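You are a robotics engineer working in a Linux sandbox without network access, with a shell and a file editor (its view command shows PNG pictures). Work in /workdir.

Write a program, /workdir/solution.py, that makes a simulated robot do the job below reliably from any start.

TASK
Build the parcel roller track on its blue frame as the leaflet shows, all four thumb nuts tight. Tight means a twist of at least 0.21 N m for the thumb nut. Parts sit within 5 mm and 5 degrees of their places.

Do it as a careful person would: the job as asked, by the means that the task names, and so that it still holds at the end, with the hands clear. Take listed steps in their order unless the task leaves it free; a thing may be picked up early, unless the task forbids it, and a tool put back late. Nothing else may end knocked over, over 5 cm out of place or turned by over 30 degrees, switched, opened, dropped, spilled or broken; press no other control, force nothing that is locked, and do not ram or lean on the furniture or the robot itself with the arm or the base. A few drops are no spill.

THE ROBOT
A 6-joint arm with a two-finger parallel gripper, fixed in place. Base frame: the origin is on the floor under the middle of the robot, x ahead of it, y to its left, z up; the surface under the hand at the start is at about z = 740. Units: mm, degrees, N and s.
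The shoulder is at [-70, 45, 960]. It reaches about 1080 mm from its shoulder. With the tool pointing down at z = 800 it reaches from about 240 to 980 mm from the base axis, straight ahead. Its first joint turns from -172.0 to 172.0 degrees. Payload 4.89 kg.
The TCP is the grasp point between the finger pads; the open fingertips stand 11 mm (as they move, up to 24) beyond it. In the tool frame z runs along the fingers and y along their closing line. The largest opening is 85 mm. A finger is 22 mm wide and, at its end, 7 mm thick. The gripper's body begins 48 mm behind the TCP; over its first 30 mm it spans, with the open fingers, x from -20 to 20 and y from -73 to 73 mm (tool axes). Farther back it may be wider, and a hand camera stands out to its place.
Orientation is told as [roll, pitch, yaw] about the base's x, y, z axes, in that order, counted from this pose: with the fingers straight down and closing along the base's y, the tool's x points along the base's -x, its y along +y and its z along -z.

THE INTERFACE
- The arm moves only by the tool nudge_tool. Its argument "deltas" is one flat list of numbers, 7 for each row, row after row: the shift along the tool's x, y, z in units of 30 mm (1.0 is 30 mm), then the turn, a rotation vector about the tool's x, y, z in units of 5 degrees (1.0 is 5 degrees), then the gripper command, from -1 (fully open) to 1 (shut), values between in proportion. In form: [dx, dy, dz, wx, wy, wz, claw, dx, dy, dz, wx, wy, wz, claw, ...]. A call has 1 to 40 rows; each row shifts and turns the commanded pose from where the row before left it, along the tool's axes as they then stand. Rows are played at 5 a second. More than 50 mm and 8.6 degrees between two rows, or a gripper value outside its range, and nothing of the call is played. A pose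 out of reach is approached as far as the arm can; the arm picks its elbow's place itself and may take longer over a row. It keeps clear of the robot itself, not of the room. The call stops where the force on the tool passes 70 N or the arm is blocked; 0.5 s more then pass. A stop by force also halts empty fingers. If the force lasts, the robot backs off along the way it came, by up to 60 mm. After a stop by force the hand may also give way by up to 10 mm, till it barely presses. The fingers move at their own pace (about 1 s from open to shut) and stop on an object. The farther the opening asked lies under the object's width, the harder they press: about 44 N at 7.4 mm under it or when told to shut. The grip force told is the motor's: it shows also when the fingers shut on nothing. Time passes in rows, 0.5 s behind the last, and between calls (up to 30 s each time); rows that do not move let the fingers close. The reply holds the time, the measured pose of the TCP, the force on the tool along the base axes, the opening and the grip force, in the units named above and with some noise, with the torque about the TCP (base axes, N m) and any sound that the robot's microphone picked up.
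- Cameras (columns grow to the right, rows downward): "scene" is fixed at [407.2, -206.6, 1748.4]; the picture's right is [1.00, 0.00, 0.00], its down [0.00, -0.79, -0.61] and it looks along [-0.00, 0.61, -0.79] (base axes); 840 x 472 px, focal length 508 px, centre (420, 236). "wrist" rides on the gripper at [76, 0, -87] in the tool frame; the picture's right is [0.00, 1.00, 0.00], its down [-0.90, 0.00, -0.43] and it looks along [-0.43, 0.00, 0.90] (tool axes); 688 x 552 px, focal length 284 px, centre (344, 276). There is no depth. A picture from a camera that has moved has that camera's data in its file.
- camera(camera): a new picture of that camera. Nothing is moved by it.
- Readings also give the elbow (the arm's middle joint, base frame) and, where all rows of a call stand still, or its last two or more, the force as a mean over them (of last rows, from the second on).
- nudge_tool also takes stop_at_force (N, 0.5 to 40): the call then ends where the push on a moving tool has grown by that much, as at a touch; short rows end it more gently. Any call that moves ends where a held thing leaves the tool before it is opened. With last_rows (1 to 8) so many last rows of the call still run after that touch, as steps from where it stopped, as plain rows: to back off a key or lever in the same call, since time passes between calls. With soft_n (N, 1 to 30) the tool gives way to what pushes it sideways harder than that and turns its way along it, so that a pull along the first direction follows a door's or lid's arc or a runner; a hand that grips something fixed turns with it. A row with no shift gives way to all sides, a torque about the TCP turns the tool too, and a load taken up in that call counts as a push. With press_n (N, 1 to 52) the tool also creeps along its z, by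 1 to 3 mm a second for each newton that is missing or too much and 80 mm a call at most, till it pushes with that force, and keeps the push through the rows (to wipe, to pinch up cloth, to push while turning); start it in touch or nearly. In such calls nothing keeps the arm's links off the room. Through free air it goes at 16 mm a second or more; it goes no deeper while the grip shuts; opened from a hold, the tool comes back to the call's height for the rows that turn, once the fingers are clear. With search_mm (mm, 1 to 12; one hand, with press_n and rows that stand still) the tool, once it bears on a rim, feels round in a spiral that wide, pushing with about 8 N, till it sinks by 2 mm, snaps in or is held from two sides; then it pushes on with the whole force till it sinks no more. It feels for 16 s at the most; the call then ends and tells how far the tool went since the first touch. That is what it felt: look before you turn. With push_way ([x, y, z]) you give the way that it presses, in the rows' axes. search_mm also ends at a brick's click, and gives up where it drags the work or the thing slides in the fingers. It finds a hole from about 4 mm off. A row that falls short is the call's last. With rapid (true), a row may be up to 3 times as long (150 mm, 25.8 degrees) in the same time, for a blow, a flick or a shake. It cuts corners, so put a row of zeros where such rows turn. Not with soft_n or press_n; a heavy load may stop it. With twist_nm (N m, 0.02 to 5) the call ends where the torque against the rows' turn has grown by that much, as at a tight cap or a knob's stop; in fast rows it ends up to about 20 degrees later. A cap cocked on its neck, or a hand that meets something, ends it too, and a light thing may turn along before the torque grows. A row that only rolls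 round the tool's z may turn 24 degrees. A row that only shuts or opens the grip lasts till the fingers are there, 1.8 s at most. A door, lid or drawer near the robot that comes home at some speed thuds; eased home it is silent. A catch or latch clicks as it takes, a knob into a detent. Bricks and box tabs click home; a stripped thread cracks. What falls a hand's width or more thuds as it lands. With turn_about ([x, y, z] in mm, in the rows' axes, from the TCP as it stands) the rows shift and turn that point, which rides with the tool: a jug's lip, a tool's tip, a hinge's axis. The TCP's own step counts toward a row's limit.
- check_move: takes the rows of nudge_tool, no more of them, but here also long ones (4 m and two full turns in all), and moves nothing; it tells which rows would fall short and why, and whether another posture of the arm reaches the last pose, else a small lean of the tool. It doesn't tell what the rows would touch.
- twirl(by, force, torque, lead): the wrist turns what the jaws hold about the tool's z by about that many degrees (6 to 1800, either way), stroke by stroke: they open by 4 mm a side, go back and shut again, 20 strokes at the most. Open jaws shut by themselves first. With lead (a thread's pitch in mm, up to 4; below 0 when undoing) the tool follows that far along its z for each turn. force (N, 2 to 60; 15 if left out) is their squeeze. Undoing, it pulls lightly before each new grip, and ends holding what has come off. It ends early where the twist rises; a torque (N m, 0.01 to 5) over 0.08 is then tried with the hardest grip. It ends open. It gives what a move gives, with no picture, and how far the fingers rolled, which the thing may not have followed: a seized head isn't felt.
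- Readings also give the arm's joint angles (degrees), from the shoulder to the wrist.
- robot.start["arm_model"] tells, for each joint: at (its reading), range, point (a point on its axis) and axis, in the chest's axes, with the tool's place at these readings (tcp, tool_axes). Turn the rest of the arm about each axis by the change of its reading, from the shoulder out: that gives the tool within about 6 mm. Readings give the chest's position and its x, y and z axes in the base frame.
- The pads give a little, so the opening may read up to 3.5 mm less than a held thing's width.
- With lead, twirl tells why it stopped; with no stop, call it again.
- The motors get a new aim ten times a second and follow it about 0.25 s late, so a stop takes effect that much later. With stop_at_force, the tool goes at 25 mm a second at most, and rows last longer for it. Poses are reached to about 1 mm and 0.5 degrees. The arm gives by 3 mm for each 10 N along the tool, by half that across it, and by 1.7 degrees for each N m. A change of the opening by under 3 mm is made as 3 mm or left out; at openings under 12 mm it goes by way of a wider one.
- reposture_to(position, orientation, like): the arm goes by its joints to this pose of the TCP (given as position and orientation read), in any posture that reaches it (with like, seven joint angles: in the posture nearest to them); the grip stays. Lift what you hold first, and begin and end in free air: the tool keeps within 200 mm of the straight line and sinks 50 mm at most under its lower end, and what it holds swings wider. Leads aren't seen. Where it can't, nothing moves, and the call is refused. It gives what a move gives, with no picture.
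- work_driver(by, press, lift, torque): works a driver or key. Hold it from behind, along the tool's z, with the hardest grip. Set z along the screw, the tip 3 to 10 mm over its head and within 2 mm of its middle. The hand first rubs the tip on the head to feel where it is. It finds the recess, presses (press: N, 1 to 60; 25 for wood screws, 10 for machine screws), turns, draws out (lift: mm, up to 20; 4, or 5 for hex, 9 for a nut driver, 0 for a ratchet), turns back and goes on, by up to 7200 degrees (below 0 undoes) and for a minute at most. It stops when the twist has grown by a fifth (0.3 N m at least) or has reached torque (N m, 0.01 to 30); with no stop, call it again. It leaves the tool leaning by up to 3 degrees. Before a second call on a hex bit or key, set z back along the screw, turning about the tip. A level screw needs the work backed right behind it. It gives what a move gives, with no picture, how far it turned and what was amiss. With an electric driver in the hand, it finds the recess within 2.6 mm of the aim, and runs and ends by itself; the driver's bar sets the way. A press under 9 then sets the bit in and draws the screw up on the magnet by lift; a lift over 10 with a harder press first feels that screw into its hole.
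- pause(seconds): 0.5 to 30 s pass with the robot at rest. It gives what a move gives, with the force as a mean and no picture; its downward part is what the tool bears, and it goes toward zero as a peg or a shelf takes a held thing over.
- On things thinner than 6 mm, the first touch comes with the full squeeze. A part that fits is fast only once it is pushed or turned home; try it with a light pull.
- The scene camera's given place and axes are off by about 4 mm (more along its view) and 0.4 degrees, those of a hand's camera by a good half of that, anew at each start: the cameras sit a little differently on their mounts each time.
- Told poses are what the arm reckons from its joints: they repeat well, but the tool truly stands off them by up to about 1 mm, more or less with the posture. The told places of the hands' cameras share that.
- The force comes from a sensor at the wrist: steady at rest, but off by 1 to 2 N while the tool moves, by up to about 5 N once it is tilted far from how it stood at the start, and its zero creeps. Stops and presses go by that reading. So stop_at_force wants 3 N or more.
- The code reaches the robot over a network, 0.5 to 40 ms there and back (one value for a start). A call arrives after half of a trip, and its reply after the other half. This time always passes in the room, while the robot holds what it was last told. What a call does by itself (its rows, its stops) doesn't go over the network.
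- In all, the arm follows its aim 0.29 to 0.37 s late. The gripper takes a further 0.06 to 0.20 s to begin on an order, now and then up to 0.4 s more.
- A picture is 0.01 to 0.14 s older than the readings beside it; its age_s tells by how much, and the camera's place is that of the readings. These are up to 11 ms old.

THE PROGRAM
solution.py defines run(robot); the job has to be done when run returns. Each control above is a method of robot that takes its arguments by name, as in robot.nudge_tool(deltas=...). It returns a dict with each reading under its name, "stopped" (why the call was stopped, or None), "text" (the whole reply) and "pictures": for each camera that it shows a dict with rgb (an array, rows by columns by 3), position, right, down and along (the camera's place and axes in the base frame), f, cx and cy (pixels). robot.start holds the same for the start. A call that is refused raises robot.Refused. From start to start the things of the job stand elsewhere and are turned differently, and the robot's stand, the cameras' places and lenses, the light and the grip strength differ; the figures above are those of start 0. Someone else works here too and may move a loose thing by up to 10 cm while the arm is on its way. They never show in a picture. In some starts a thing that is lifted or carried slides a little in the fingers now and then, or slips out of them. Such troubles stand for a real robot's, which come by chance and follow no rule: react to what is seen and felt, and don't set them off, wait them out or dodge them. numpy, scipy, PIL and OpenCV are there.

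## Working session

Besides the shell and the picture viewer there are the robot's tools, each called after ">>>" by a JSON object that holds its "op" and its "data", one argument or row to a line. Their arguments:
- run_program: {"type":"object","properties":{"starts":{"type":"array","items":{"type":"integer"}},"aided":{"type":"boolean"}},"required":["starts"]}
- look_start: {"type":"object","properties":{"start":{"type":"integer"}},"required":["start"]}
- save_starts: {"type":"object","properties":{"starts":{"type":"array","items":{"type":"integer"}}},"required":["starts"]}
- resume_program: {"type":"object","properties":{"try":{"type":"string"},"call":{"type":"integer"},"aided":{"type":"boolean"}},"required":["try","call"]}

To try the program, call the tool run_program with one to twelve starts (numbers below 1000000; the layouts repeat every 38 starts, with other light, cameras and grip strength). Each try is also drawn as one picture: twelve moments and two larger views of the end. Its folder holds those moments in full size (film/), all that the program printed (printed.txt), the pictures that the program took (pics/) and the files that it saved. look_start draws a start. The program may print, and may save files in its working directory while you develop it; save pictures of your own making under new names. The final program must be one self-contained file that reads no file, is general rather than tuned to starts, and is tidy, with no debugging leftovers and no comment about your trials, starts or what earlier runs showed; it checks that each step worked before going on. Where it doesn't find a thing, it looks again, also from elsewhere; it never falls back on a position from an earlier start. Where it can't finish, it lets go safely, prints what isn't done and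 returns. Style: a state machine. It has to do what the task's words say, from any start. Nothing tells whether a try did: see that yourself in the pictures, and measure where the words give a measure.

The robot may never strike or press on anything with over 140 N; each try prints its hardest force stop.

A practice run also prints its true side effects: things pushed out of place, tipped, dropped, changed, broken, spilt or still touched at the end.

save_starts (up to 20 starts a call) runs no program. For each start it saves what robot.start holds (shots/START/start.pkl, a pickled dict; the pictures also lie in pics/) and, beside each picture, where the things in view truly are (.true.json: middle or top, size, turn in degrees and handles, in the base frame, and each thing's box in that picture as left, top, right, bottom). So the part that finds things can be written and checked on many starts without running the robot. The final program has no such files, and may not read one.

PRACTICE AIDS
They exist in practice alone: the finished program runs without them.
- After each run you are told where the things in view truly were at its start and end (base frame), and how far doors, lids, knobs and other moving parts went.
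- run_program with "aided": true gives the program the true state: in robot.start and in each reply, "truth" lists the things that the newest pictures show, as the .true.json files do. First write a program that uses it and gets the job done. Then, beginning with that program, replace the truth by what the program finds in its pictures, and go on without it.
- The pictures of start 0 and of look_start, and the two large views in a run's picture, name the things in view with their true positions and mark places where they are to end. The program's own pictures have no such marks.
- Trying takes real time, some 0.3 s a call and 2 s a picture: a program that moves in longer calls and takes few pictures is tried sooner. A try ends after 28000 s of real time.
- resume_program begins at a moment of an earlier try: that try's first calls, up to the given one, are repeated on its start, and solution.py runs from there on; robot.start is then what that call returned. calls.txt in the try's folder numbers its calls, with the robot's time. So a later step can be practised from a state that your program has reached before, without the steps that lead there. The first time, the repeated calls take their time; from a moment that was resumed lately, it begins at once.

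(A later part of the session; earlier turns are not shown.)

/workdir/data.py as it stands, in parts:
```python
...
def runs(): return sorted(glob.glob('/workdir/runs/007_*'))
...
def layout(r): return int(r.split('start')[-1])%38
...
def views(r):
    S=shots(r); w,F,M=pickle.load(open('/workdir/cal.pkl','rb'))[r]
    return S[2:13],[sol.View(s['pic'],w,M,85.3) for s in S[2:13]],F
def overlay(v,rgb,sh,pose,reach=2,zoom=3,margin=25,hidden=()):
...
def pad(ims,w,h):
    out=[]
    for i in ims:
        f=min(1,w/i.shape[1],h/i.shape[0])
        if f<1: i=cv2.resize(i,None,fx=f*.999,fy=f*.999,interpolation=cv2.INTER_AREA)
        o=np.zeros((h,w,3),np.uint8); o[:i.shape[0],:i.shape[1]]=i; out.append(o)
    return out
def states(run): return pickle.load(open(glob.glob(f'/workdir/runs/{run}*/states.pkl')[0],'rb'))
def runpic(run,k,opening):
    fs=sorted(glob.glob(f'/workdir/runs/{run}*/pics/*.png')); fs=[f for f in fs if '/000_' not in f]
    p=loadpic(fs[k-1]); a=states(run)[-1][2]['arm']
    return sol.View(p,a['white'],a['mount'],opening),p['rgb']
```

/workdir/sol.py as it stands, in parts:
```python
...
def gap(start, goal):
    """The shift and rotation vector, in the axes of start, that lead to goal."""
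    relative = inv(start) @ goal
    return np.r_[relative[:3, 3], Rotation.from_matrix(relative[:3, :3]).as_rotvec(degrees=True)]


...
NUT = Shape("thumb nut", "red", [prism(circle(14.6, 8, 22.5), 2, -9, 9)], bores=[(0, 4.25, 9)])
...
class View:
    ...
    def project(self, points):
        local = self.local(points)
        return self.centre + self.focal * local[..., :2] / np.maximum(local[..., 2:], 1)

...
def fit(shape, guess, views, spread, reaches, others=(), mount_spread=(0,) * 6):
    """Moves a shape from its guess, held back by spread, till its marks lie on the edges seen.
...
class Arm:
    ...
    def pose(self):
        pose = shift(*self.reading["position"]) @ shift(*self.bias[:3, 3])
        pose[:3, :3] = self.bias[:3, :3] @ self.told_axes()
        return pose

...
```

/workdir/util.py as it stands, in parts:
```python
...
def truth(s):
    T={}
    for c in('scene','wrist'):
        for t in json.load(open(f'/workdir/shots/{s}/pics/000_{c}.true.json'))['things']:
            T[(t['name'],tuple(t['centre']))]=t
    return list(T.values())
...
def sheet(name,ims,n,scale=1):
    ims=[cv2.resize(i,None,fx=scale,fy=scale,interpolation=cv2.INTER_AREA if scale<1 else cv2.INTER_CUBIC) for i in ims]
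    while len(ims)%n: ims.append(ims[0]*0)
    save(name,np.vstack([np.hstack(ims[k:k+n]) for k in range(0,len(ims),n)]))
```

```bash
cd /workdir; cat src/h_bench.py src/i_job.py
```

```text
# ------------------------------------------------------------------------------------ the bench


class Bench:
    """What is known of the work place: the frame, the props, and the loose and the fitted parts."""

    def __init__(self, frame):
        self.frame = frame
        self.fixed = [Thing(shape, frame) for shape in (FRAME, BOLTS, WALLS)]
        self.seats = [Thing(shape, frame @ seat) for shape, seat in SEATS]
        self.props, self.loose, self.fitted = [], [], []

    def things(self, *besides):
        every = self.fixed + self.props + self.loose + self.fitted
        return [thing for thing in every if thing not in besides]

    def lacking(self, shape):
        return PARTS.get(shape, 1) - sum(thing.shape is shape for thing in self.things())

    def discover(self, shapes, views):
        """Adds the things of these shapes that the views show and that aren't known yet."""
        for shape in shapes:
            if self.lacking(shape) > 0:
                middle, radius = ((0, 230, 0), 220) if shape is LEAFLET else ((0, 100, 0), 680)
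                found = find(shape, views, apply(self.frame, middle), radius, self.things(), self.lacking(shape))
                (self.loose if shape in PARTS else self.props).extend(found)
                if shape is STOP and found:
                    self.props = [prop for prop in self.props if prop.shape is not STOP_STAND]
                    self.props.append(Thing(STOP_STAND, on_bench(found[0].pose)))

    def follow(self, part, view):
        """Measures a loose part anew, and looks round if it was moved. Returns whether it was seen."""
        others = self.things(part)
        spread = np.minimum(SEARCHES[part.shape].spread, (9, 9, 0.05, 0.02, 0.02, 20))
        result = settle(part.shape, part.pose, [view], others, spread)
        found = [] if result.agreement > 0.7 else find(part.shape, [view], part.place, 150, others, 1)
        if found or convincing(part.shape, result):
            part.pose = found[0].pose if found else result.pose
            return True
        return False

    def refresh(self, view, *besides):
        """Follows the loose parts that a picture should show but doesn't."""
        for part in self.loose:
            if part not in besides and norm(part.place[:2] - view.pose[:2, 3]) < 280:
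                result = fit(part.shape, part.pose, [view], (2, 2, 1, 0, 0.5, 1), (4, 2), self.things(part))
                if result.marks > 30 and result.agreement < 0.3:
                    self.follow(part, view)

    def inside_frame(self, part):
        points = apply(inv(self.frame) @ part.pose, part.shape.solids[0].wire)
        return (abs(points[:, :2]) < (183, 96)).all(1).any()

    def built_before(self, shape):
        """The parts that may stand on the frame when one of this shape is fetched."""
        last = max(index for index, seat in enumerate(self.seats) if seat.shape is shape)
        return self.seats[:last]

    def seatable(self, shape, grasp):
        """Whether a part held so can be brought to the next seat of its kind."""
        seat = next(seat for seat in self.seats if seat.shape is shape and seat not in self.fitted)
        return grasp.fit_for_seat and bool(self.seatings(seat, inv(grasp.tool)))

    def seatings(self, seat, in_hand):
        obstacles = cloud(self.fixed + self.fitted, seat.place)
        return [tool for tool in seatings(seat.shape, in_hand, seat.pose)
                if finger_room(tool, width(seat.shape), obstacles) > 0]

    def parking(self, part, in_hand, now):
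        """The nearest free place for a held part, from where it can be taken well later on."""
        shape, others = part.shape, self.things(part)
        later = others + [seat for seat in self.built_before(shape) if seat not in others]
        keep_off = [thing for thing in later if thing.shape not in (BOLTS, WALLS)]
        here, spots = inv(self.frame) @ part.pose, []
        for x, y, yaw in itertools.product(range(-460, 500, 20), range(-180, 320, 20), (heading(here), 0, 90)):
            turned = wrap(yaw - heading(here), 180)
            spot = shift(x, y, shape.half[2]) @ turn(z=heading(here) + turned)
            spots.append((norm(spot[:2, 3] - here[:2, 3]) + 2 * abs(turned), spot))
        for _, spot in sorted(spots, key=lambda entry: entry[0]):
            outline = apply(spot, shape.hull.corners)
            if outline[:, 1].min() < BENCH_FRONT + 22 or abs(outline[:, 0]).max() > BENCH_X - 40:
                continue
            parked = Thing(shape, self.frame @ spot)
            points = apply(parked.pose, shape.hull.wire)
            if any(thing.shape.hull.distance(apply(inv(thing.pose), points)).min() < 18 for thing in keep_off):
                continue
            for pose in parked.pose, parked.pose @ turn(z=180):
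                room = grasp_room(pose @ inv(in_hand), shape, width(shape) + 10, others, cloud(others, parked.place))
                if room > 3 and choose_grasp(parked, later, now, lambda grasp: grasp.fit_for_seat)[1] < 5:
                    return pose
        return None


# ------------------------------------------------------------------------------------ the job
# Views are hand poses in the frame's axes: x, y, z, yaw, pitch.

FRAME_VIEWS = [(0, 30, 210, 90, 0), (130, 0, 170, 0, 0), (0, -60, 150, 90, -20), (-130, 0, 170, 180, 0),
               (0, -10, 190, 90, 20)]
BENCH_VIEWS = [(-350, -110, 230, 90, 8), (-350, 60, 230, 90, 0), (-300, 190, 200, 110, -20),
               (0, 120, 220, 90, -15), (370, 150, 230, 90, -5), (370, -80, 230, 90, 5)]
CLOSER_VIEWS = [(380, -40, 170, 150, 0), (330, 200, 180, 60, -15), (120, -110, 170, 30, 0),
                (-120, -110, 170, 150, 0), (-380, -60, 170, 30, 0), (-330, 150, 170, 60, -20),
                (0, 0, 170, 0, 0)]
LEAD_IN = {BRAKE: 14, STEEL: 14, BAR: 32, NUT: 12, STOP: 30}
NUT_TORQUE, NUT_PITCH = 0.3, 1.25
MOST_MISHAPS = 14


class Job:
    """Each state is a method that does one step, checks it and returns the next state."""

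    def __init__(self, robot):
        self.robot, self.arm = robot, Arm(robot)
        self.bench = None
        self.views = []
        self.part = self.seat = self.grasp = self.in_hand = None
        self.tight = []
        self.mishaps = 0

    def run(self):
        state = self.find_frame
        while state:
            try:
                state = state()
            except (Mishap, self.robot.Refused) as mishap:
                print(f"{state.__name__}: {mishap}")
                self.mishaps += 1
                state = self.recover if self.mishaps < MOST_MISHAPS else self.finish

    # ---- helpers

    def riders(self):
        """Points on the hand and on what it holds, in the tool's axes."""
        points = hand_wire(round(self.arm.opening))
        if self.in_hand is not None:
            points = np.vstack([points, apply(self.in_hand, self.part.shape.hull.wire)])
        return points

    def travel(self, goal):
        waypoints = route(self.arm.aim, goal, self.riders(), self.bench.things(), self.bench.frame)
        if waypoints is None:
            raise Mishap("there is no free way past the leaflet")
        self.arm.move(*waypoints, pace=45 if self.in_hand is None else 30)

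    def tour(self, stations):
        """Takes a picture at each station, or as near to it as the arm safely gets."""
        views = []
        self.arm.set_claw(WIDE_OPEN)
        for station in stations:
            tool = self.bench.frame @ hand(*station)
            for _ in range(30):
                posture = Posture(tool)
                if posture.sound and headroom(tool, hand_wire(85), self.bench.things()) > 15:
                    self.travel(tool)
                    views.append(self.arm.look())
                    break
                tool = shift(*tool[:2, 3] * (0.02 if posture.radius < 300 else -0.01)) @ tool
        return views

    def measure_in_hand(self):
        """Looks how the part sits in the fingers. Returns the picture."""
        view, shape = self.arm.look(), self.part.shape
        if abs(self.arm.opening - width(shape)) > 5:
            self.in_hand = None
            raise Mishap(f"the {shape.name} is not in the fingers")
        spread = {NUT: (4, 0.5, 3, 0.1, 1, 0.1), BAR: (6, 0.5, 2, 0.1, 4, 0.5),
                  STOP: (5, 0.5, 5, 0.3, 4, 0.5)}.get(shape, (6, 0.5, 2, 0, 4, 0.5))
        result = fit(shape, view.tool @ self.in_hand, [view], np.minimum(spread, 0.3), (2, 2))
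        slid = settle(shape, view.tool @ self.in_hand, [view], [], spread)
        if slid.agreement > result.agreement + 0.08:
            result = slid
        if result.agreement < 0.45:
            raise Mishap(f"the {shape.name} isn't seen in the fingers")
        self.in_hand = inv(view.tool) @ result.pose
        self.part.pose = result.pose
        return view

    # ---- states

    def find_frame(self):
        scene = self.robot.start["pictures"]["scene"]
        views = [View(scene, bench_white([scene])), self.arm.view_of(self.robot.start["pictures"]["wrist"])]
        found = guesses(FRAME, views, self.arm.pose[:3, 3], 800)
        bearing = np.degrees(np.arctan2(*self.arm.pose[1::-1, 3]))
        for swing in 0, 0, 30, -30, 60, -60:
            if found and not swing:
                bearing = np.degrees(np.arctan2(*found[0][1][1::-1, 3]))
            lookout = turn(z=bearing + swing) @ hand(560, 0, BENCH_Z + 320, 0)
            self.arm.move(shift(z=lookout[2, 3] - self.arm.aim[2, 3]) @ self.arm.aim, lookout)
            scene = self.robot.camera(camera="scene")["pictures"]["scene"]
            views = [View(scene, bench_white([scene])), self.arm.look()]
            found = guesses(FRAME, views, lookout[:3, 3], 800)
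            if found and found[0][0] > 0.65:
                frame = found[0][1]
                self.bench = Bench(frame if frame[:2, 1] @ frame[:2, 3] > 0 else frame @ turn(z=180))
                return self.calibrate
        raise Mishap("the blue frame isn't in sight")

    def calibrate(self):
        """Fits the frame and the camera's seat on its mount to pictures from several sides."""
        self.arm.move(self.bench.frame @ hand(0, 0, 290, 90), rest=0)
        self.views = self.tour(FRAME_VIEWS)
        play = (3, 3, 3, 0.3, 0.3, 0.3)
        rough = fit(FRAME, self.bench.frame, self.views, SEARCHES[FRAME].spread, (20, 14, 9, 6), (), play)
        fine = fit(FRAME, on_bench(rough.pose), self.views, (20, 20, 1, 0.1, 0.1, 3), (4, 3, 2, 2),
                   [Thing(BOLTS, rough.pose)], play)
        if fine.agreement < 0.5:
            self.bench = None
            raise Mishap("the frame doesn't match its model")
        self.arm.mount = self.arm.mount @ rough.mount @ fine.mount
        self.bench = Bench(fine.pose)
        self.bench.discover([LEAFLET], self.views)
        return self.survey

    def survey(self):
        bench = self.bench
        bench.loose = []
        for stations in BENCH_VIEWS, CLOSER_VIEWS:
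            self.views += self.tour(stations)
            bench.discover([LEAFLET, CRADLE, *reversed(PARTS)], self.views)
            if not any(bench.lacking(shape) for shape in PARTS):
                break
        self.views = []
        return self.choose

    def choose(self):
        """Picks the next part: first those that are in the way, then by the leaflet."""
        bench, now = self.bench, self.arm.pose
        self.seat = next((seat for seat in bench.seats if seat not in bench.fitted), None)
        if self.seat is None:
            return self.finish
        shape = self.seat.shape

        def cost(part, seated):
            accept = (lambda grasp: bench.seatable(shape, grasp)) if seated else (lambda grasp: True)
            return choose_grasp(part, bench.things(part), now, accept)[1]

        def in_the_way(part):
            later = bench.fixed + bench.built_before(part.shape)
            return bench.inside_frame(part) or (part.shape is not shape and choose_grasp(part, later, now)[0] is None)

        wanted = [part for part in bench.loose if part.shape is shape]
        blockers = [part for part in bench.loose if in_the_way(part)]
        if len(blockers) == 1 and blockers[0] in wanted:
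            wanted, blockers = blockers, []
        last = [part for part in blockers if part in wanted][:1]
        for parts, seated in (([part for part in blockers if part not in last], False), (last, False),
                              (wanted, True), (wanted, False)):
            costs = [cost(part, seated) for part in parts]
            if min(costs, default=np.inf) < np.inf:
                self.part = parts[int(np.argmin(costs))]
                self.seat = self.seat if seated else None
                return self.approach
        raise Mishap(f"no {shape.name} can be taken")

    def approach(self):
        """Comes to the part in two steps, measuring it and its neighbours at each."""
        arm, bench, part = self.arm, self.bench, self.part
        near = fingertip(40) + 22
        stage, stages = 0, (LOOK_BACK, near, 0)
        for _ in range(8):
            self.grasp, _ = choose_grasp(part, bench.things(part), arm.pose,
                                         lambda grasp: not self.seat or bench.seatable(part.shape, grasp))
            if self.grasp is None:
                self.back_off()
                return self.choose
            tool = part.pose @ self.grasp.tool
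            error = gap(arm.pose, tool)
            if norm(error[:2]) > (25, 25, 6)[stage] or norm(error[3:]) > (20, 20, 6)[stage]:
                self.back_off()
                stage = 0
            if stages[stage] == 0:
                return self.take
            if stage == 0:
                self.travel(tool @ shift(z=-LOOK_BACK))
            else:
                arm.set_claw(self.grasp.opening)
                arm.move(tool @ shift(z=-arm_gap(arm.aim, tool)), tool @ shift(z=-near), pace=25, rest=3)
            view = arm.look()
            if not bench.follow(part, view):
                raise Mishap(f"the {part.shape.name} isn't where it was")
            bench.refresh(view, part)
            stage += 1
        raise Mishap(f"the {part.shape.name} can't be approached")

    def back_off(self):
        """Draws the empty hand out along its fingers till it clears the low things."""
        aim = self.arm.aim
        rise = raised(aim, self.riders())[2, 3] - aim[2, 3]
        if rise > 1:
            self.arm.move(aim @ shift(z=rise / aim[2, 2]), rest=0)

    def take(self):
        arm, part = self.arm, self.part
        tool = part.pose @ self.grasp.tool
        arm.set_claw(self.grasp.opening)
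        arm.move(tool @ shift(z=-arm_gap(arm.aim, tool)), rest=1)
        if arm.feel(tool, 8) and gap(arm.pose, tool)[2] > 2.5:
            raise Mishap(f"the fingers met something beside the {part.shape.name}")
        arm.move(tool)
        self.in_hand = inv(arm.pose) @ part.pose
        arm.grip(0)
        if abs(arm.opening - width(part.shape)) > 4:
            self.in_hand = None
            raise Mishap(f"the fingers closed to {arm.opening:.0f} mm on the {part.shape.name}")
        self.in_hand[1, 3] = 0
        return self.carry if self.seat else self.park

    def lift(self):
        self.arm.move(shift(z=35) @ self.arm.aim, pace=15)
        self.measure_in_hand()

    def park(self):
        """Sets the held part down out of the way."""
        arm, part = self.arm, self.part
        spot = self.bench.parking(part, self.in_hand, arm.pose)
        if spot is None:
            raise Mishap(f"there is no free place for the {part.shape.name}")
        self.lift()
        self.travel(raised(spot @ inv(self.in_hand), self.riders()))
        self.measure_in_hand()
        tool = spot @ inv(self.in_hand)
        arm.move(shift(z=15) @ tool, pace=25, rest=0)
        arm.feel(shift(z=-2) @ tool, 4, pace=3)
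        part.pose = spot
        self.let_go(10)
        return self.choose

    def let_go(self, margin):
        self.arm.grip(width(self.part.shape) + margin)
        self.in_hand = None
        self.back_off()

    def carry(self):
        self.lift()
        options = self.bench.seatings(self.seat, self.in_hand)
        if not options:
            self.seat = None
            return self.park
        roll = Posture(self.arm.pose).roll
        tool = min(options, key=lambda option: abs(Posture(option).roll - roll) + abs(Posture(option).roll) / 2)
        self.travel(raised(tool, self.riders()))
        return self.set_in

    def seating(self):
        """The tool pose that seats the held part, from a new picture of it and of the frame."""
        bench, view = self.bench, self.measure_in_hand()
        others = bench.things(bench.fixed[0], bench.fixed[2])
        frame = fit(FRAME, bench.frame, [view], (0.3, 0.3, 0.01, 0.01, 0.01, 0.05), (3, 2), others).pose
        seat = frame @ inv(bench.frame) @ self.seat.pose
        options = [seat @ turn(z=yaw) @ inv(self.in_hand) for yaw in range(0, 360, 45 if self.part.shape is NUT else 180)]
        return min(options, key=lambda option: norm(gap(self.arm.pose, option)[3:]))

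    def set_in(self):
        arm, shape = self.arm, self.part.shape
        hover = LEAD_IN[shape] + 5
        arm.move(shift(z=hover + 3) @ self.seating(), pace=25)
        for _ in range(3):
            tool = self.seating()
            arm.move(shift(z=hover - 2) @ tool, pace=2, rest=0)
            print('error', gap(shift(z=hover - 2) @ tool, arm.pose))
            arm.feel(shift(z=-1.5) @ tool, 6, pace=3)
            short = arm.pose[2, 3] - tool[2, 3]
            print('short', short)
            if shape is NUT:
                return self.screw
            if short < (4.5 if shape in ROLLERS else 2):
                self.bench.loose.remove(self.part)
                self.bench.fitted.append(self.seat)
                self.let_go(6)
                return self.choose
            arm.move(shift(z=hover + 3) @ tool, pace=15)
        raise Mishap(f"the {shape.name} doesn't go in")

    def screw(self):
        return None

    def recover(self):
        return None

    def finish(self):
        return None


def arm_gap(aim, tool):
    return gap(aim, tool)[2]


def run(robot):
    Job(robot).run()
```

```bash
cd /workdir; tail -45 runs/013_start7/log.txt | cut -c1-330; echo ------; tail -50 runs/013_start8/log.txt | cut -c1-400
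```

```text
      pic51 in hand [ 0.02  0.   -0.16  0.   -0.03 -0.01] agree 0.94/96 w=27.5 F=[-0.6, -0.3, -1.4]
error [-0.46 -0.82  0.16  0.   -0.12 -0.07]
      #165 nudge_tool {'stop_at_force': 6} rows=7 z=792.5 F=[-0.5, -0.2, -0.8] T=[0.06, -0.05, 0.01] w=27.5 stopped in row 7: touch
short 0.9413394124674141
[261s #167 pic51 cpu27] choose steel roller [46.  1. 57.]
[261s #167 pic51 cpu27] approach steel roller [-117. -152.   14.]
      follow steel roller True [ 0.35  0.1  -0.   -0.    0.    0.02] agree 0.88/154
      follow steel roller True [-0.02  0.01  0.01 -0.    0.    0.01] agree 0.80/154
[266s #171 pic53 cpu27] take steel roller [-117. -152.   14.]
      #173 nudge_tool {'stop_at_force': 8} rows=9 z=769.8 F=[-0.4, -0.2, 0.9] T=[0.06, -0.06, 0.01] w=37.6 
[272s #175 pic53 cpu27] carry steel roller [-117. -152.   14.]
      pic54 in hand [-0.02 -0.06 -0.05  0.   -0.01 -0.14] agree 0.99/97 w=27.5 F=[-0.7, -0.2, -2.3]
[277s #178 pic54 cpu27] set_in steel roller [-117. -152.   48.]
      pic55 in hand [0.01 0.   0.1  0.   0.01 0.04] agree 0.83/95 w=27.5 F=[-0.3, 0.1, -1.7]
      pic56 in hand [ 0.   -0.02  0.15  0.    0.03 -0.02] agree 0.94/95 w=27.5 F=[-0.4, 0.1, -1.0]
error [-0.75  0.61 -0.25  0.11  0.07 -0.  ]
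      #183 nudge_tool {'stop_at_force': 6} rows=7 z=790.7 F=[-0.1, 0.1, 0.9] T=[-0.11, -0.15, 0.0] w=27.5 
short -0.1539000392760954
[284s #185 pic56 cpu27] choose steel roller [92.  1. 57.]
[284s #185 pic56 cpu27] approach guide bar [232.  -2.   9.]
      follow guide bar True [-0.31 -0.28 -0.01 -0.   -0.   -0.02] agree 1.00/312
      follow guide bar True [-3.65 12.88  0.02  0.    0.    0.15] agree 0.78/210
      follow guide bar True [-9.08 -0.09  0.    0.    0.   -0.03] agree 0.72/312
      follow guide bar True [-0.   -0.09 -0.   -0.    0.   -0.02] agree 0.83/220
[294s #194 pic60 cpu28] take guide bar [241.  14.   9.]
      #196 nudge_tool {'stop_at_force': 8} rows=9 z=770.0 F=[-0.8, 0.3, 0.6] T=[-0.02, -0.11, 0.0] w=30.8 
[299s #198 pic60 cpu28] carry guide bar [241.  14.   9.]
      pic61 in hand [ 0.   -0.09 -0.11  0.    0.04 -0.07] agree 0.79/117 w=20.1 F=[-0.5, -0.3, -1.5]
[305s #201 pic61 cpu28] set_in guide bar [240.  14.  45.]
      pic62 in hand [ 0.   -0.01  0.05  0.   -0.05 -0.01] agree 0.79/117 w=20.1 F=[-0.7, -0.3, -1.3]
      pic63 in hand [-0.    0.01  0.03 -0.   -0.03 -0.  ] agree 0.79/116 w=20.1 F=[-0.2, 0.1, -0.6]
error [ 0.45 -0.49 -0.06  0.19  0.1   0.06]
      #206 nudge_tool {'stop_at_force': 6} rows=13 z=847.8 F=[-0.4, -0.3, 0.6] T=[0.01, -0.08, 0.01] w=20.1 stopped in row 4: touch
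short 32.66058857581413
      pic64 in hand [-0.   -0.01  0.04  0.    0.02  0.02] agree 0.79/115 w=20.1 F=[-0.1, -0.5, -1.5]
error [ 0.08 -0.22  0.18  0.18  0.1   0.04]
      #210 nudge_tool {'stop_at_force': 6} rows=13 z=847.8 F=[-0.4, 0.1, 0.3] T=[-0.04, -0.05, 0.0] w=20.1 stopped in row 4: touch
short 32.61641529105566
      pic65 in hand [-0.   -0.    0.04  0.    0.02  0.02] agree 0.79/115 w=20.1 F=[-0.5, -0.2, -1.5]
error [ 0.26 -0.68  0.34  0.19  0.08  0.03]
      #214 nudge_tool {'stop_at_force': 6} rows=13 z=847.9 F=[-0.7, -0.1, 0.9] T=[0.03, -0.08, 0.01] w=20.1 stopped in row 4: touch
short 32.76223368122601
set_in: the guide bar doesn't go in
[317s #215 pic65 cpu28] recover guide bar [ 0. 89. 95.]
END sim 317s real 266s cpu 28 calls 215 pics 65
------
time_s: 351.5
position: [542.0, -416.5, 842.4]
orientation: [4.2, -1.3, -14.8]
ft_force: [0.0, -0.3, -0.7]
mean force: [-0.05, -0.43, -0.77]
wrist_torque: [0.05, 0.0, -0.01]
grip_width: 0.0
gripper_force: 30.6
joint angles: [-54.6, 30.5, 0.0, 97.2, 126.0, 85.9, -39.8]
elbow: [191.0, -172.1, 1326.0]
chest position: [0.0, 0.1, 960.1]
chest axes: [[1.0, 0.0, 0.0], [0.0, 1.0, 0.0], [0.0, 0.0, 1.0]]
fingers rolled: 60.0
strokes: 1
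stopped: the grip shut on nothing
      #230 twirl {'by': 720, 'force': 20, 'torque': 0.3, 'lead': 1.25} rows=0 z=842.4 F=[0.1, -0.3, -0.7] T=[0.05, 0.02, 0.0] w=0.0 mean force: [-0.04, -0.42, -0.74] | fingers rolled: 0.0 | strokes: 0 | stopped: the jaws are shut, and hold nothing
twirled above seat 6.25 xy [-0.7  -1.14] yaw 165.3 -39.8 353.7
time_s: 353.7
position: [542.0, -416.5, 842.4]
orientation: [4.2, -1.3, -14.8]
ft_force: [0.1, -0.3, -0.7]
mean force: [-0.04, -0.42, -0.74]
wrist_torque: [0.05, 0.02, 0.0]
grip_width: 0.0
gripper_force: 30.4
joint angles: [-54.6, 30.5, 0.0, 97.2, 126.0, 85.9, -39.8]
elbow: [191.0, -172.1, 1326.0]
chest position: [0.0, 0.1, 960.1]
chest axes: [[1.0, 0.0, 0.0], [0.0, 1.0, 0.0], [0.0, 0.0, 1.0]]
fingers rolled: 0.0
strokes: 0
stopped: the jaws are shut, and hold nothing
      #232 twirl {'by': 720, 'force': 20, 'torque': 0.3, 'lead': 1.25} rows=0 z=842.4 F=[-0.1, -0.5, -0.8] T=[0.08, -0.01, -0.01] w=0.0 mean force: [-0.06, -0.44, -0.75] | fingers rolled: 0.0 | strokes: 0 | stopped: the jaws are shut, and hold nothing
twirled above seat 6.15 xy [-0.84 -1.06] yaw 165.3 -39.8 355.8
time_s: 355.8
position: [542.0, -416.5, 842.4]
orientation: [4.2, -1.3, -14.8]
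ft_force: [-0.1, -0.5, -0.8]
mean force: [-0.06, -0.44, -0.75]
wrist_torque: [0.08, -0.01, -0.01]
grip_width: 0.0
gripper_force: 30.8
joint angles: [-54.6, 30.5, 0.0, 97.2, 126.0, 85.9, -39.8]
elbow: [191.0, -172.1, 1326.0]
chest position: [0.0, 0.1, 960.1]
chest axes: [[1.0, 0.0, 0.0], [0.0, 1.0, 0.0], [0.0, 0.0, 1.0]]
fingers rolled: 0.0
strokes: 0
stopped: the jaws are shut, and hold nothing
END sim 356s real 282s cpu 23 calls 233 pics 73
```

```bash
cd /workdir; cat util.py data.py sh.py; ls runs/013_start8 runs/013_start8/film; ls runs/013_start8/pics | tail -12; tail -20 runs/013_start8/calls.txt | cut -c1-200
```

```text
import json,pickle,numpy as np,cv2
def load(s): return pickle.load(open(f'/workdir/shots/{s}/start.pkl','rb'))
def truth(s):
    T={}
    for c in('scene','wrist'):
        for t in json.load(open(f'/workdir/shots/{s}/pics/000_{c}.true.json'))['things']:
            T[(t['name'],tuple(t['centre']))]=t
    return list(T.values())
def loadpic(path):
    j=json.load(open(path[:-4]+'.json')); j['rgb']=cv2.imread(path)[:,:,::-1].copy(); return j
def proj(p,X):
    X=np.asarray(X,float)-np.array(p['position'])
    z=X@np.array(p['along'])
    return np.stack([p['cx']+p['f']*(X@np.array(p['right']))/z,p['cy']+p['f']*(X@np.array(p['down']))/z],-1)
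def ortho(p,c,yaw,w,h,res,z):
    a=np.radians(yaw); ex=np.array([np.cos(a),np.sin(a),0]); ey=np.array([-np.sin(a),np.cos(a),0])
    u,v=np.meshgrid((np.arange(int(w/res))+.5)*res-w/2,h/2-(np.arange(int(h/res))+.5)*res)
    X=np.array([c[0],c[1],z])+u[...,None]*ex+v[...,None]*ey
    q=(proj(p,X)-0.5).astype(np.float32)
    return cv2.remap(p['rgb'],q[...,0],q[...,1],cv2.INTER_CUBIC)
def save(n,im): cv2.imwrite('/workdir/v/'+n,np.ascontiguousarray(im[:,:,::-1]))
import glob
def pics(run,cam='wrist'): return sorted(glob.glob(f'/workdir/runs/{run}*/pics/*_{cam}.png'))
def sheet(name,ims,n,scale=1):
    ims=[cv2.resize(i,None,fx=scale,fy=scale,interpolation=cv2.INTER_AREA if scale<1 else cv2.INTER_CUBIC) for i in ims]
    while len(ims)%n: ims.append(ims[0]*0)
    save(name,np.vstack([np.hstack(ims[k:k+n]) for k in range(0,len(ims),n)]))
from util import *
import os
def runs(): return sorted(glob.glob('/workdir/runs/007_*'))
def shots(r): return pickle.load(open(r+'/shots.pkl','rb'))
def layout(r): return int(r.split('start')[-1])%38
import sol
from sol import shift,turn
def tpose(t):
    n=t['name']; c=t['centre']; y=t['yaw']
    if n=='steel roller': return sol.STEEL,shift(*c)@turn(z=y+90)
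    if n=='brake roller': return sol.BRAKE,shift(*c)@turn(z=y+90)
    if n=='guide bar': return sol.BAR,shift(*c)@turn(z=y)
    if n=='thumb nut': return sol.NUT,shift(*c)@turn(z=y+22.5)
    if n=='end stop': return sol.STOP,shift(*c)@turn(z=y+90)
    if n=='slotted block': return sol.STOP_STAND,shift(*c[:2],740)@turn(z=y+90)
    if n=='roller cradle': return sol.CRADLE,shift(*c[:2],740)@turn(z=y)
    if n=='leaflet': return sol.LEAFLET,shift(*c[:2],740)@turn(z=y)@shift(y=-96.5)
    return None,None
def views(r):
    S=shots(r); w,F,M=pickle.load(open('/workdir/cal.pkl','rb'))[r]
    return S[2:13],[sol.View(s['pic'],w,M,85.3) for s in S[2:13]],F
def overlay(v,rgb,sh,pose,reach=2,zoom=3,margin=25,hidden=()):
    rows=sol.match(v,sh,pose,reach,hidden); px=v.project(sol.apply(pose,rows[:,:3]))
    if not len(px): return np.zeros((10,10,3),np.uint8)
    x0,y0=np.maximum(px.min(0)-margin,0).astype(int); x1,y1=(px.max(0)+margin).astype(int)
    im=cv2.resize(rgb[y0:y1,x0:x1],None,fx=zoom,fy=zoom,interpolation=cv2.INTER_CUBIC)
    for p,r in zip(px,rows):
        a=(p-(x0,y0)+.5)*zoom-.5; ok=r[7] and abs((p-r[5:7])@r[3:5])<1
        cv2.circle(im,tuple(np.int32(a*8)),9,(0,255,0) if ok else (255,0,0) if not r[7] else (255,255,0),-1,cv2.LINE_AA,3)
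    return im
def pad(ims,w,h):
    out=[]
    for i in ims:
        f=min(1,w/i.shape[1],h/i.shape[0])
        if f<1: i=cv2.resize(i,None,fx=f*.999,fy=f*.999,interpolation=cv2.INTER_AREA)
        o=np.zeros((h,w,3),np.uint8); o[:i.shape[0],:i.shape[1]]=i; out.append(o)
    return out
def states(run): return pickle.load(open(glob.glob(f'/workdir/runs/{run}*/states.pkl')[0],'rb'))
def runpic(run,k,opening):
    fs=sorted(glob.glob(f'/workdir/runs/{run}*/pics/*.png')); fs=[f for f in fs if '/000_' not in f]
    p=loadpic(fs[k-1]); a=states(run)[-1][2]['arm']
    return sol.View(p,a['white'],a['mount'],opening),p['rgb']
# usage: sh.py run n1 n2 ... : sheet of the program's pictures by their number
from util import *
import sys
fs=sorted(glob.glob(f'/workdir/runs/{sys.argv[1]}*/pics/*.png')); fs=[f for f in fs if '/000_' not in f]
ims=[cv2.resize(cv2.imread(fs[int(k)-1])[:,:,::-1],(688,552)) for k in sys.argv[2:]]
sheet('s.png',ims,2 if len(ims)in(2,4) else min(3,len(ims)),1 if len(ims)<5 else .8)
runs/013_start8:
calls.txt
film
film.png
log.txt
pics
printed.txt
solution.py
states.pkl

runs/013_start8/film:
00_0s.png
01_17s.png
02_54s.png
03_72s.png
04_91s.png
05_114s.png
06_135s.png
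07_175s.png
08_205s.png
09_240s.png
10_301s.png
11_356s.png
256_wrist.json
256_wrist.png
259_wrist.json
259_wrist.png
261_wrist.json
261_wrist.png
264_wrist.json
264_wrist.png
266_wrist.json
266_wrist.png
268_wrist.json
268_wrist.png
214 316.7 s nudge_tool
215 317.8 s nudge_tool
216 319.0 s nudge_tool
217 320.6 s nudge_tool
218 320.6 s camera
219 326.1 s nudge_tool
220 326.1 s camera
221 327.4 s nudge_tool
222 327.4 s camera
223 328.7 s nudge_tool
224 330.0 s nudge_tool
225 330.0 s camera
226 331.7 s nudge_tool
227 331.7 s camera
228 351.5 s twirl
229 351.5 s camera
230 353.7 s twirl
231 353.7 s camera
232 355.8 s twirl
233 355.8 s camera
```

```bash
cd /workdir; grep -n "approach thumb nut" runs/013_start8/log.txt; awk '/approach guide bar/{f=1} f' runs/013_start8/log.txt | head -70 | cut -c1-300; python3 sh.py 013_start8 67 68 69 70 71 72
```

```text
145:[308s #208 pic63 cpu22] approach thumb nut [400. -90.  10.]
[248s #168 pic52 cpu21] approach guide bar [290. -10.  10.]
      follow guide bar True [-0.13 -0.15 -0.03 -0.   -0.01 -0.04] agree 0.97/312
      follow guide bar True [ 0.11  0.03  0.   -0.   -0.   -0.  ] agree 1.00/220
[253s #172 pic54 cpu22] take guide bar [290. -10.  10.]
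      #174 nudge_tool {'stop_at_force': 8} rows=9 z=770.6 F=[-0.1, 0.5, -0.3] T=[-0.06, -0.01, 0.02] w=31.5 
[258s #176 pic54 cpu22] carry guide bar [290. -10.  10.]
      pic55 in hand [-0.22 -0.13 -0.26  0.    0.1   0.03] agree 1.00/119 w=20.1 F=[-0.4, 0.0, -2.1]
[264s #179 pic55 cpu22] set_in guide bar [290. -10.  45.]
      pic56 in hand [ 0.01 -0.02  0.02  0.   -0.16 -0.02] agree 1.00/119 w=20.1 F=[-0.8, -0.6, -1.6]
      pic57 in hand [-0.03  0.    0.02  0.   -0.08 -0.  ] agree 1.00/119 w=20.1 F=[-0.5, 0.1, -0.9]
error [ 0.29 -1.11 -0.48 -0.02 -0.2   0.29]
      #184 nudge_tool {'stop_at_force': 6} rows=13 z=834.9 F=[-0.9, -0.3, -1.9] T=[0.16, -0.18, 0.07] w=20.1 stopped in row 9: touch
short 19.58598994977774
      pic58 in hand [-0.14  0.09  1.45 -0.    4.8  -0.05] agree 1.00/117 w=20.1 F=[0.0, -0.2, -2.1]
error [ 0.31 -0.68 -0.05 -0.14  0.02  0.08]
      #188 nudge_tool {'stop_at_force': 6} rows=13 z=815.6 F=[-1.0, -0.4, 1.9] T=[-0.02, -0.03, -0.04] w=20.1 
short 0.17322693499113484
[278s #190 pic58 cpu22] choose guide bar [ 0. 89. 97.]
[278s #190 pic58 cpu22] approach guide bar [219.   3.   9.]
      follow guide bar True [ 0.12 -0.61  0.02  0.   -0.   -0.05] agree 1.00/312
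      follow guide bar True [ 0.05 -0.06  0.02 -0.    0.   -0.01] agree 1.00/222
[288s #194 pic60 cpu22] take guide bar [218.   3.   9.]
      #196 nudge_tool {'stop_at_force': 8} rows=9 z=769.4 F=[-0.3, -0.2, -0.2] T=[0.03, -0.05, 0.01] w=32.1 
[294s #198 pic60 cpu22] carry guide bar [218.   3.   9.]
      pic61 in hand [ 0.13 -0.09  0.1   0.    0.09 -0.  ] agree 1.00/120 w=20.1 F=[-0.6, -0.2, -2.2]
[300s #201 pic61 cpu22] set_in guide bar [219.   2.  44.]
      pic62 in hand [-0.    0.16  0.12 -0.    0.14  0.06] agree 1.00/119 w=20.1 F=[-0.6, -0.9, -2.1]
      pic63 in hand [ 0.03  0.01  0.08 -0.    0.01  0.01] agree 1.00/118 w=20.1 F=[-0.7, 0.1, -1.1]
error [ 0.45  0.15 -0.47 -0.22 -0.11 -0.2 ]
      #206 nudge_tool {'stop_at_force': 6} rows=13 z=814.3 F=[-1.3, 0.1, 0.9] T=[0.24, -0.25, 0.09] w=20.1 
short -0.4354621429101826
[308s #208 pic63 cpu22] choose guide bar [ -0. -87.  95.]
[308s #208 pic63 cpu22] approach thumb nut [400. -90.  10.]
      follow thumb nut True [ 0.02  0.32 -0.   -0.    0.   -1.44] agree 0.98/66
      follow thumb nut True [ 0.41 -0.31 -0.    0.    0.   -0.29] agree 0.85/66
[313s #212 pic65 cpu23] take thumb nut [399. -90.  10.]
      #214 nudge_tool {'stop_at_force': 8} rows=9 z=767.5 F=[-0.2, 0.0, 0.0] T=[0.01, -0.03, 0.0] w=39.3 
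[319s #216 pic65 cpu23] carry thumb nut [399. -90.  10.]
      pic66 in hand [-4.57 -0.02 -5.33  0.    3.    0.  ] agree 0.90/41 w=26.7 F=[-0.4, -0.1, -1.2]
[326s #219 pic66 cpu23] set_in thumb nut [402. -93.  40.]
      pic67 in hand [ 0.36 -0.02  0.58  0.01  1.07  0.  ] agree 0.80/41 w=26.7 F=[-0.8, -0.3, -0.7]
      pic68 in hand [0.02 0.02 0.01 0.   0.01 0.  ] agree 0.83/41 w=26.7 F=[-0.9, -0.5, -0.2]
error [ 0.28 -0.43 -0.43  0.54 -0.23 -0.37]
      #224 nudge_tool {'stop_at_force': 6} rows=6 z=846.0 F=[-0.1, -0.7, 0.0] T=[0.08, -0.04, 0.01] w=26.7 stopped in row 4: touch
short 10.156031344466783
[330s #224 pic68 cpu23] screw thumb nut [-115.   87.   94.]
touch above seat 10.15 xy [1.16 1.87] yaw 45.6 80.3 330.0
      #226 nudge_tool {'press_n': 6} rows=5 z=845.8 F=[-0.8, 0.3, 6.2] T=[0.07, 0.02, 0.01] w=26.7 mean force: [-0.82, 0.59, 5.56]
pressed above seat 9.87 xy [1.33 1.61] yaw 45.6 80.3 331.7
      #228 twirl {'by': 720, 'force': 20, 'torque': 0.3, 'lead': 1.25} rows=0 z=842.4 F=[0.0, -0.3, -0.7] T=[0.05, 0.0, -0.01] w=0.0 mean force: [-0.05, -0.43, -0.77] | fingers rolled: 60.0 | strokes: 1 | stopped: the grip shut on nothing
twirled above seat 6.46 xy [-0.42 -1.3 ] yaw 165.3 -39.8 351.5
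time_s: 351.5
position: [542.0, -416.5, 842.4]
orientation: [4.2, -1.3, -14.8]
ft_force: [0.0, -0.3, -0.7]
mean force: [-0.05, -0.43, -0.77]
wrist_torque: [0.05, 0.0, -0.01]
grip_width: 0.0
gripper_force: 30.6
joint angles: [-54.6, 30.5, 0.0, 97.2, 126.0, 85.9, -39.8]
elbow: [191.0, -172.1, 1326.0]
chest position: [0.0, 0.1, 960.1]
chest axes: [[1.0, 0.0, 0.0], [0.0, 1.0, 0.0], [0.0, 0.0, 1.0]]
fingers rolled: 60.0
strokes: 1
stopped: the grip shut on nothing
      #230 twirl {'by': 720, 'force': 20, 'torque': 0.3, 'lead': 1.25} rows=0 z=842.4 F=[0.1, -0.3, -0.7] T=[0.05, 0.02, 0.0] w=0.0 mean force: [-0.04, -0.42, -0.74] | fingers rolled: 0.0 | strokes: 0 | stopped: the jaws are shut, and hold nothing
twirled above seat 6.25 xy [-0.7  -1.14] yaw 165.3 -39.8 353.7
time_s: 353.7
position: [542.0, -416.5, 842.4]
```

View /workdir/v/s.png

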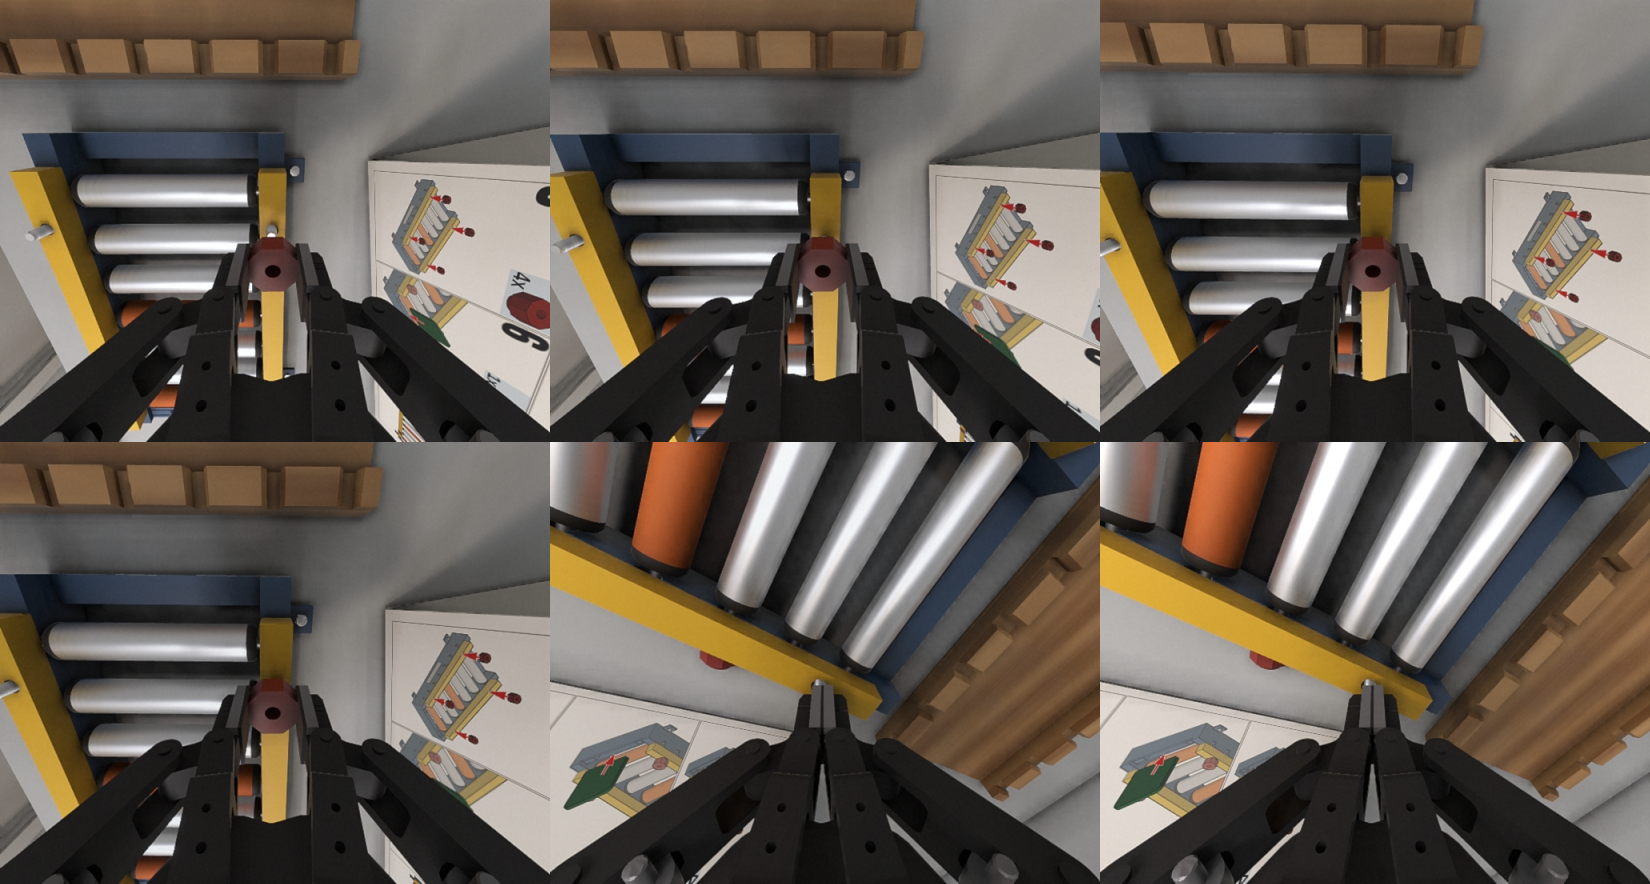

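```bash
cd /workdir; cat > t15.py <<'E'
from data import *
from sol import *
S=states('013_start8')
for n,name,s in S[-6:]:
    print(n,name,None if s is None or s['in_hand'] is None else gap(np.eye(4),s['in_hand']).round(2), s['in_hand'] is not None and s['in_hand'].round(2))
ih0=[s for n,name,s in S if n==216][0]['in_hand']; ih1=[s for n,name,s in S if n==219][0]['in_hand']
ims=[]
for k in (66,68):
    v,rgb=runpic('013_start8',k,26.7)
    for ih in ih0,ih1:
        f=fit(NUT,v.tool@ih,[v],(1e-3,)*6,(2,)); print(k,f.agreement,f.marks)
        ims.append(overlay(v,rgb,NUT,v.tool@ih,zoom=6,margin=25))
sheet('s.png',pad(ims,700,700),2)
E
python3 t15.py
```

```text
208 choose None False
208 approach None False
212 take None False
216 carry [  0.36   0.    18.59 179.83   0.27   0.18] [[ 1.    0.    0.    0.36]
 [ 0.   -1.   -0.    0.  ]
 [ 0.    0.   -1.   18.59]
 [ 0.    0.    0.    1.  ]]
219 set_in [-4.2200e+00  3.0000e-02  2.3910e+01  1.7977e+02  2.7000e-01  4.8900e+00] [[ 1.    0.    0.05 -4.22]
 [ 0.   -1.   -0.    0.03]
 [ 0.05  0.   -1.   23.91]
 [ 0.    0.    0.    1.  ]]
224 screw [-3.8100e+00  2.0000e-02  2.3350e+01  1.7973e+02  2.7000e-01  6.5900e+00] [[ 1.000e+00  0.000e+00  7.000e-02 -3.810e+00]
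 [ 0.000e+00 -1.000e+00 -0.000e+00  2.000e-02]
 [ 7.000e-02  0.000e+00 -1.000e+00  2.335e+01]
 [ 0.000e+00  0.000e+00  0.000e+00  1.000e+00]]
66 0.75 40
66 0.9024390243902439 41
68 0.725 40
68 0.8048780487804879 41
```

View /workdir/v/s.png

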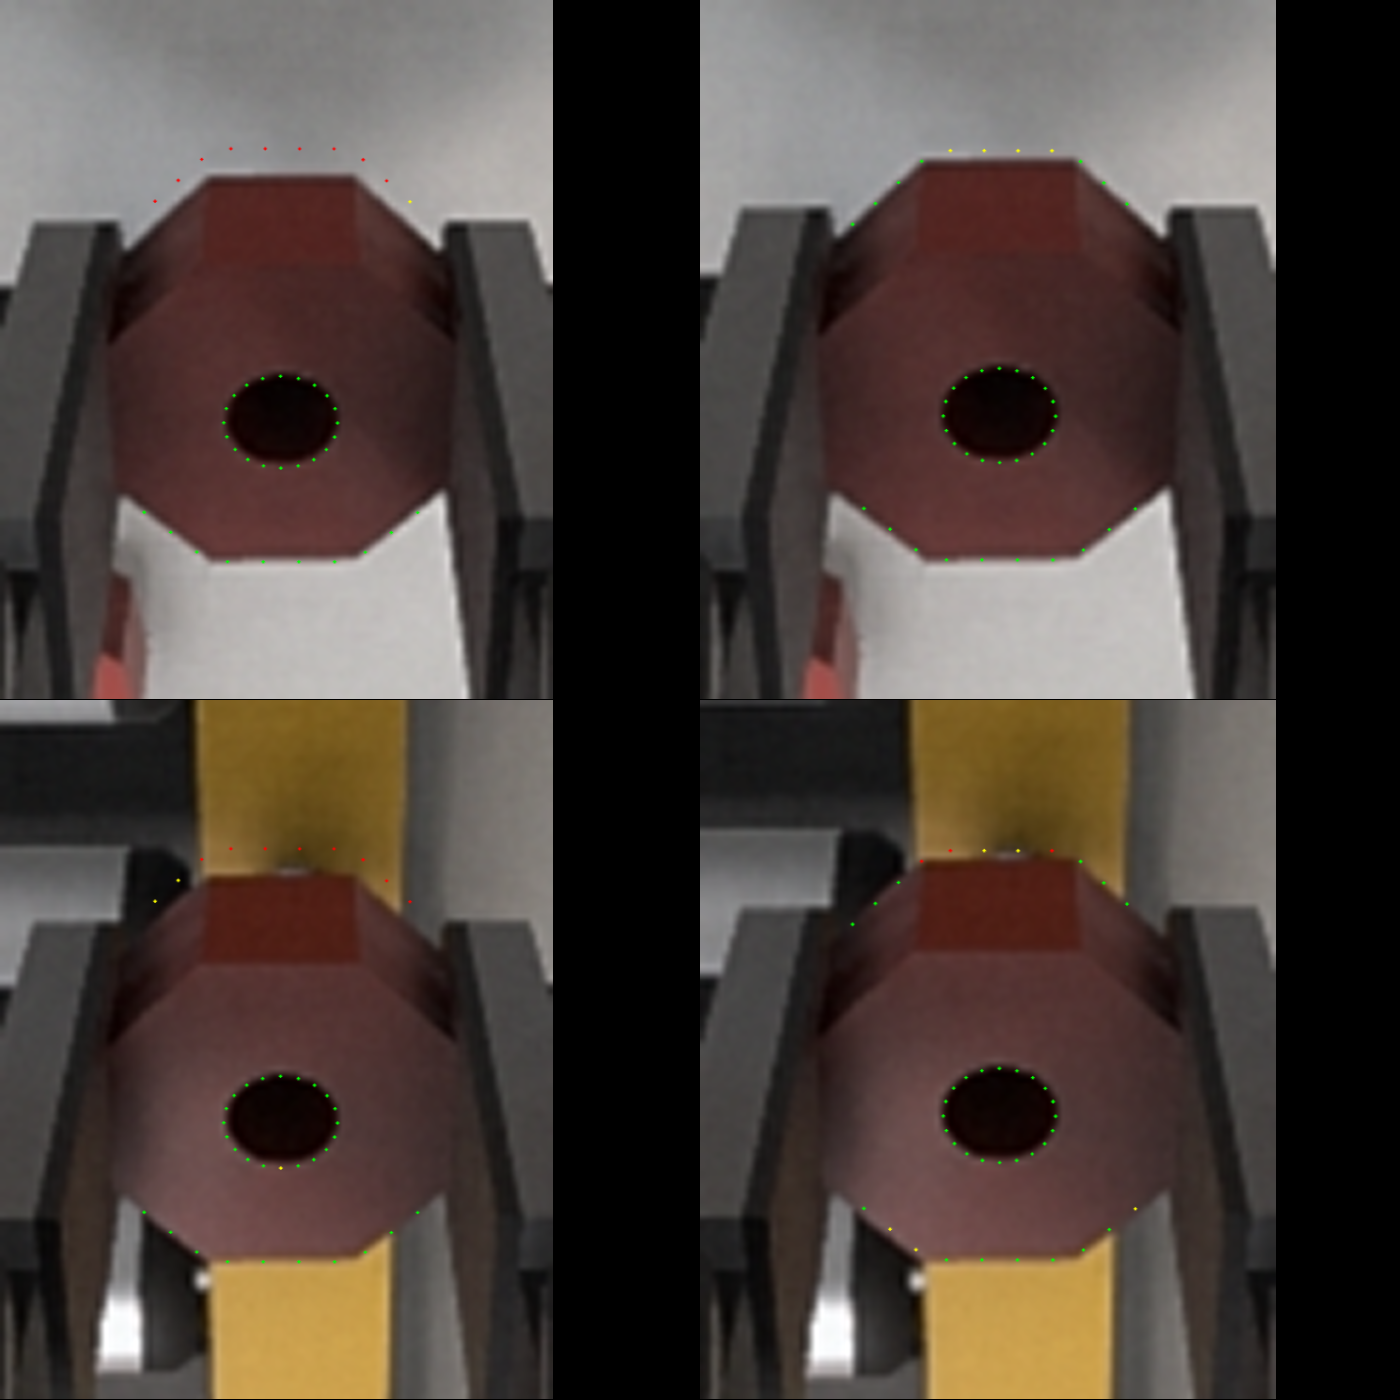

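```bash
cd /workdir; cat > t16.py <<'E'
from data import *
from sol import *
ims=[]
for r in runs()[:6]:
    S,V,F=views(r)
    nuts=[t for t in truth(layout(r)) if t['name']=='thumb nut']
    c=[]
    for s,v in zip(S,V):
        for t in nuts:
            P=np.array(t['centre']); d=v.pose[:3,3]-P; px=v.project(P)
            if 30<px[0]<650 and 30<px[1]<330: c.append((norm(d)*(0.3+d[2]/norm(d))**2,s,v,t,px,d))
    c.sort(key=lambda e:e[0])
    for e in c[:2]:
        _,s,v,t,px,d=e; x,y=px.astype(int)
        ims.append(cv2.resize(s['pic']['rgb'][y-28:y+28,x-28:x+28],None,fx=6,fy=6,interpolation=cv2.INTER_CUBIC)); print(d.round(),t['size'])
sheet('s.png',ims,4)
E
python3 t16.py; ls pics v | head -80
```

```text
[-239.  320.  277.] [29.0, 29.0, 18.0]
[-215.  -51.  303.] [29.0, 29.0, 18.0]
[ 10. 161. 196.] [29.0, 29.0, 18.0]
[ 84.   9. 247.] [29.0, 29.0, 18.0]
[-62.  85. 302.] [29.0, 29.0, 18.0]
[-27.  81. 316.] [29.0, 29.0, 18.0]
[ 18. 212. 248.] [29.0, 29.0, 18.0]
[-54. 213. 289.] [29.0, 29.0, 18.0]
[-165.  243.  294.] [29.0, 29.0, 18.0]
[-160.   39.  319.] [29.0, 29.0, 18.0]
[-198.    4.  193.] [29.0, 29.0, 18.0]
[-36.  60. 193.] [29.0, 29.0, 18.0]
pics:

v:
a.png
b.png
g0.png
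g12.png
g18.png
g24.png
g30.png
g36.png
g6.png
o0.png
o1.png
s.png
```

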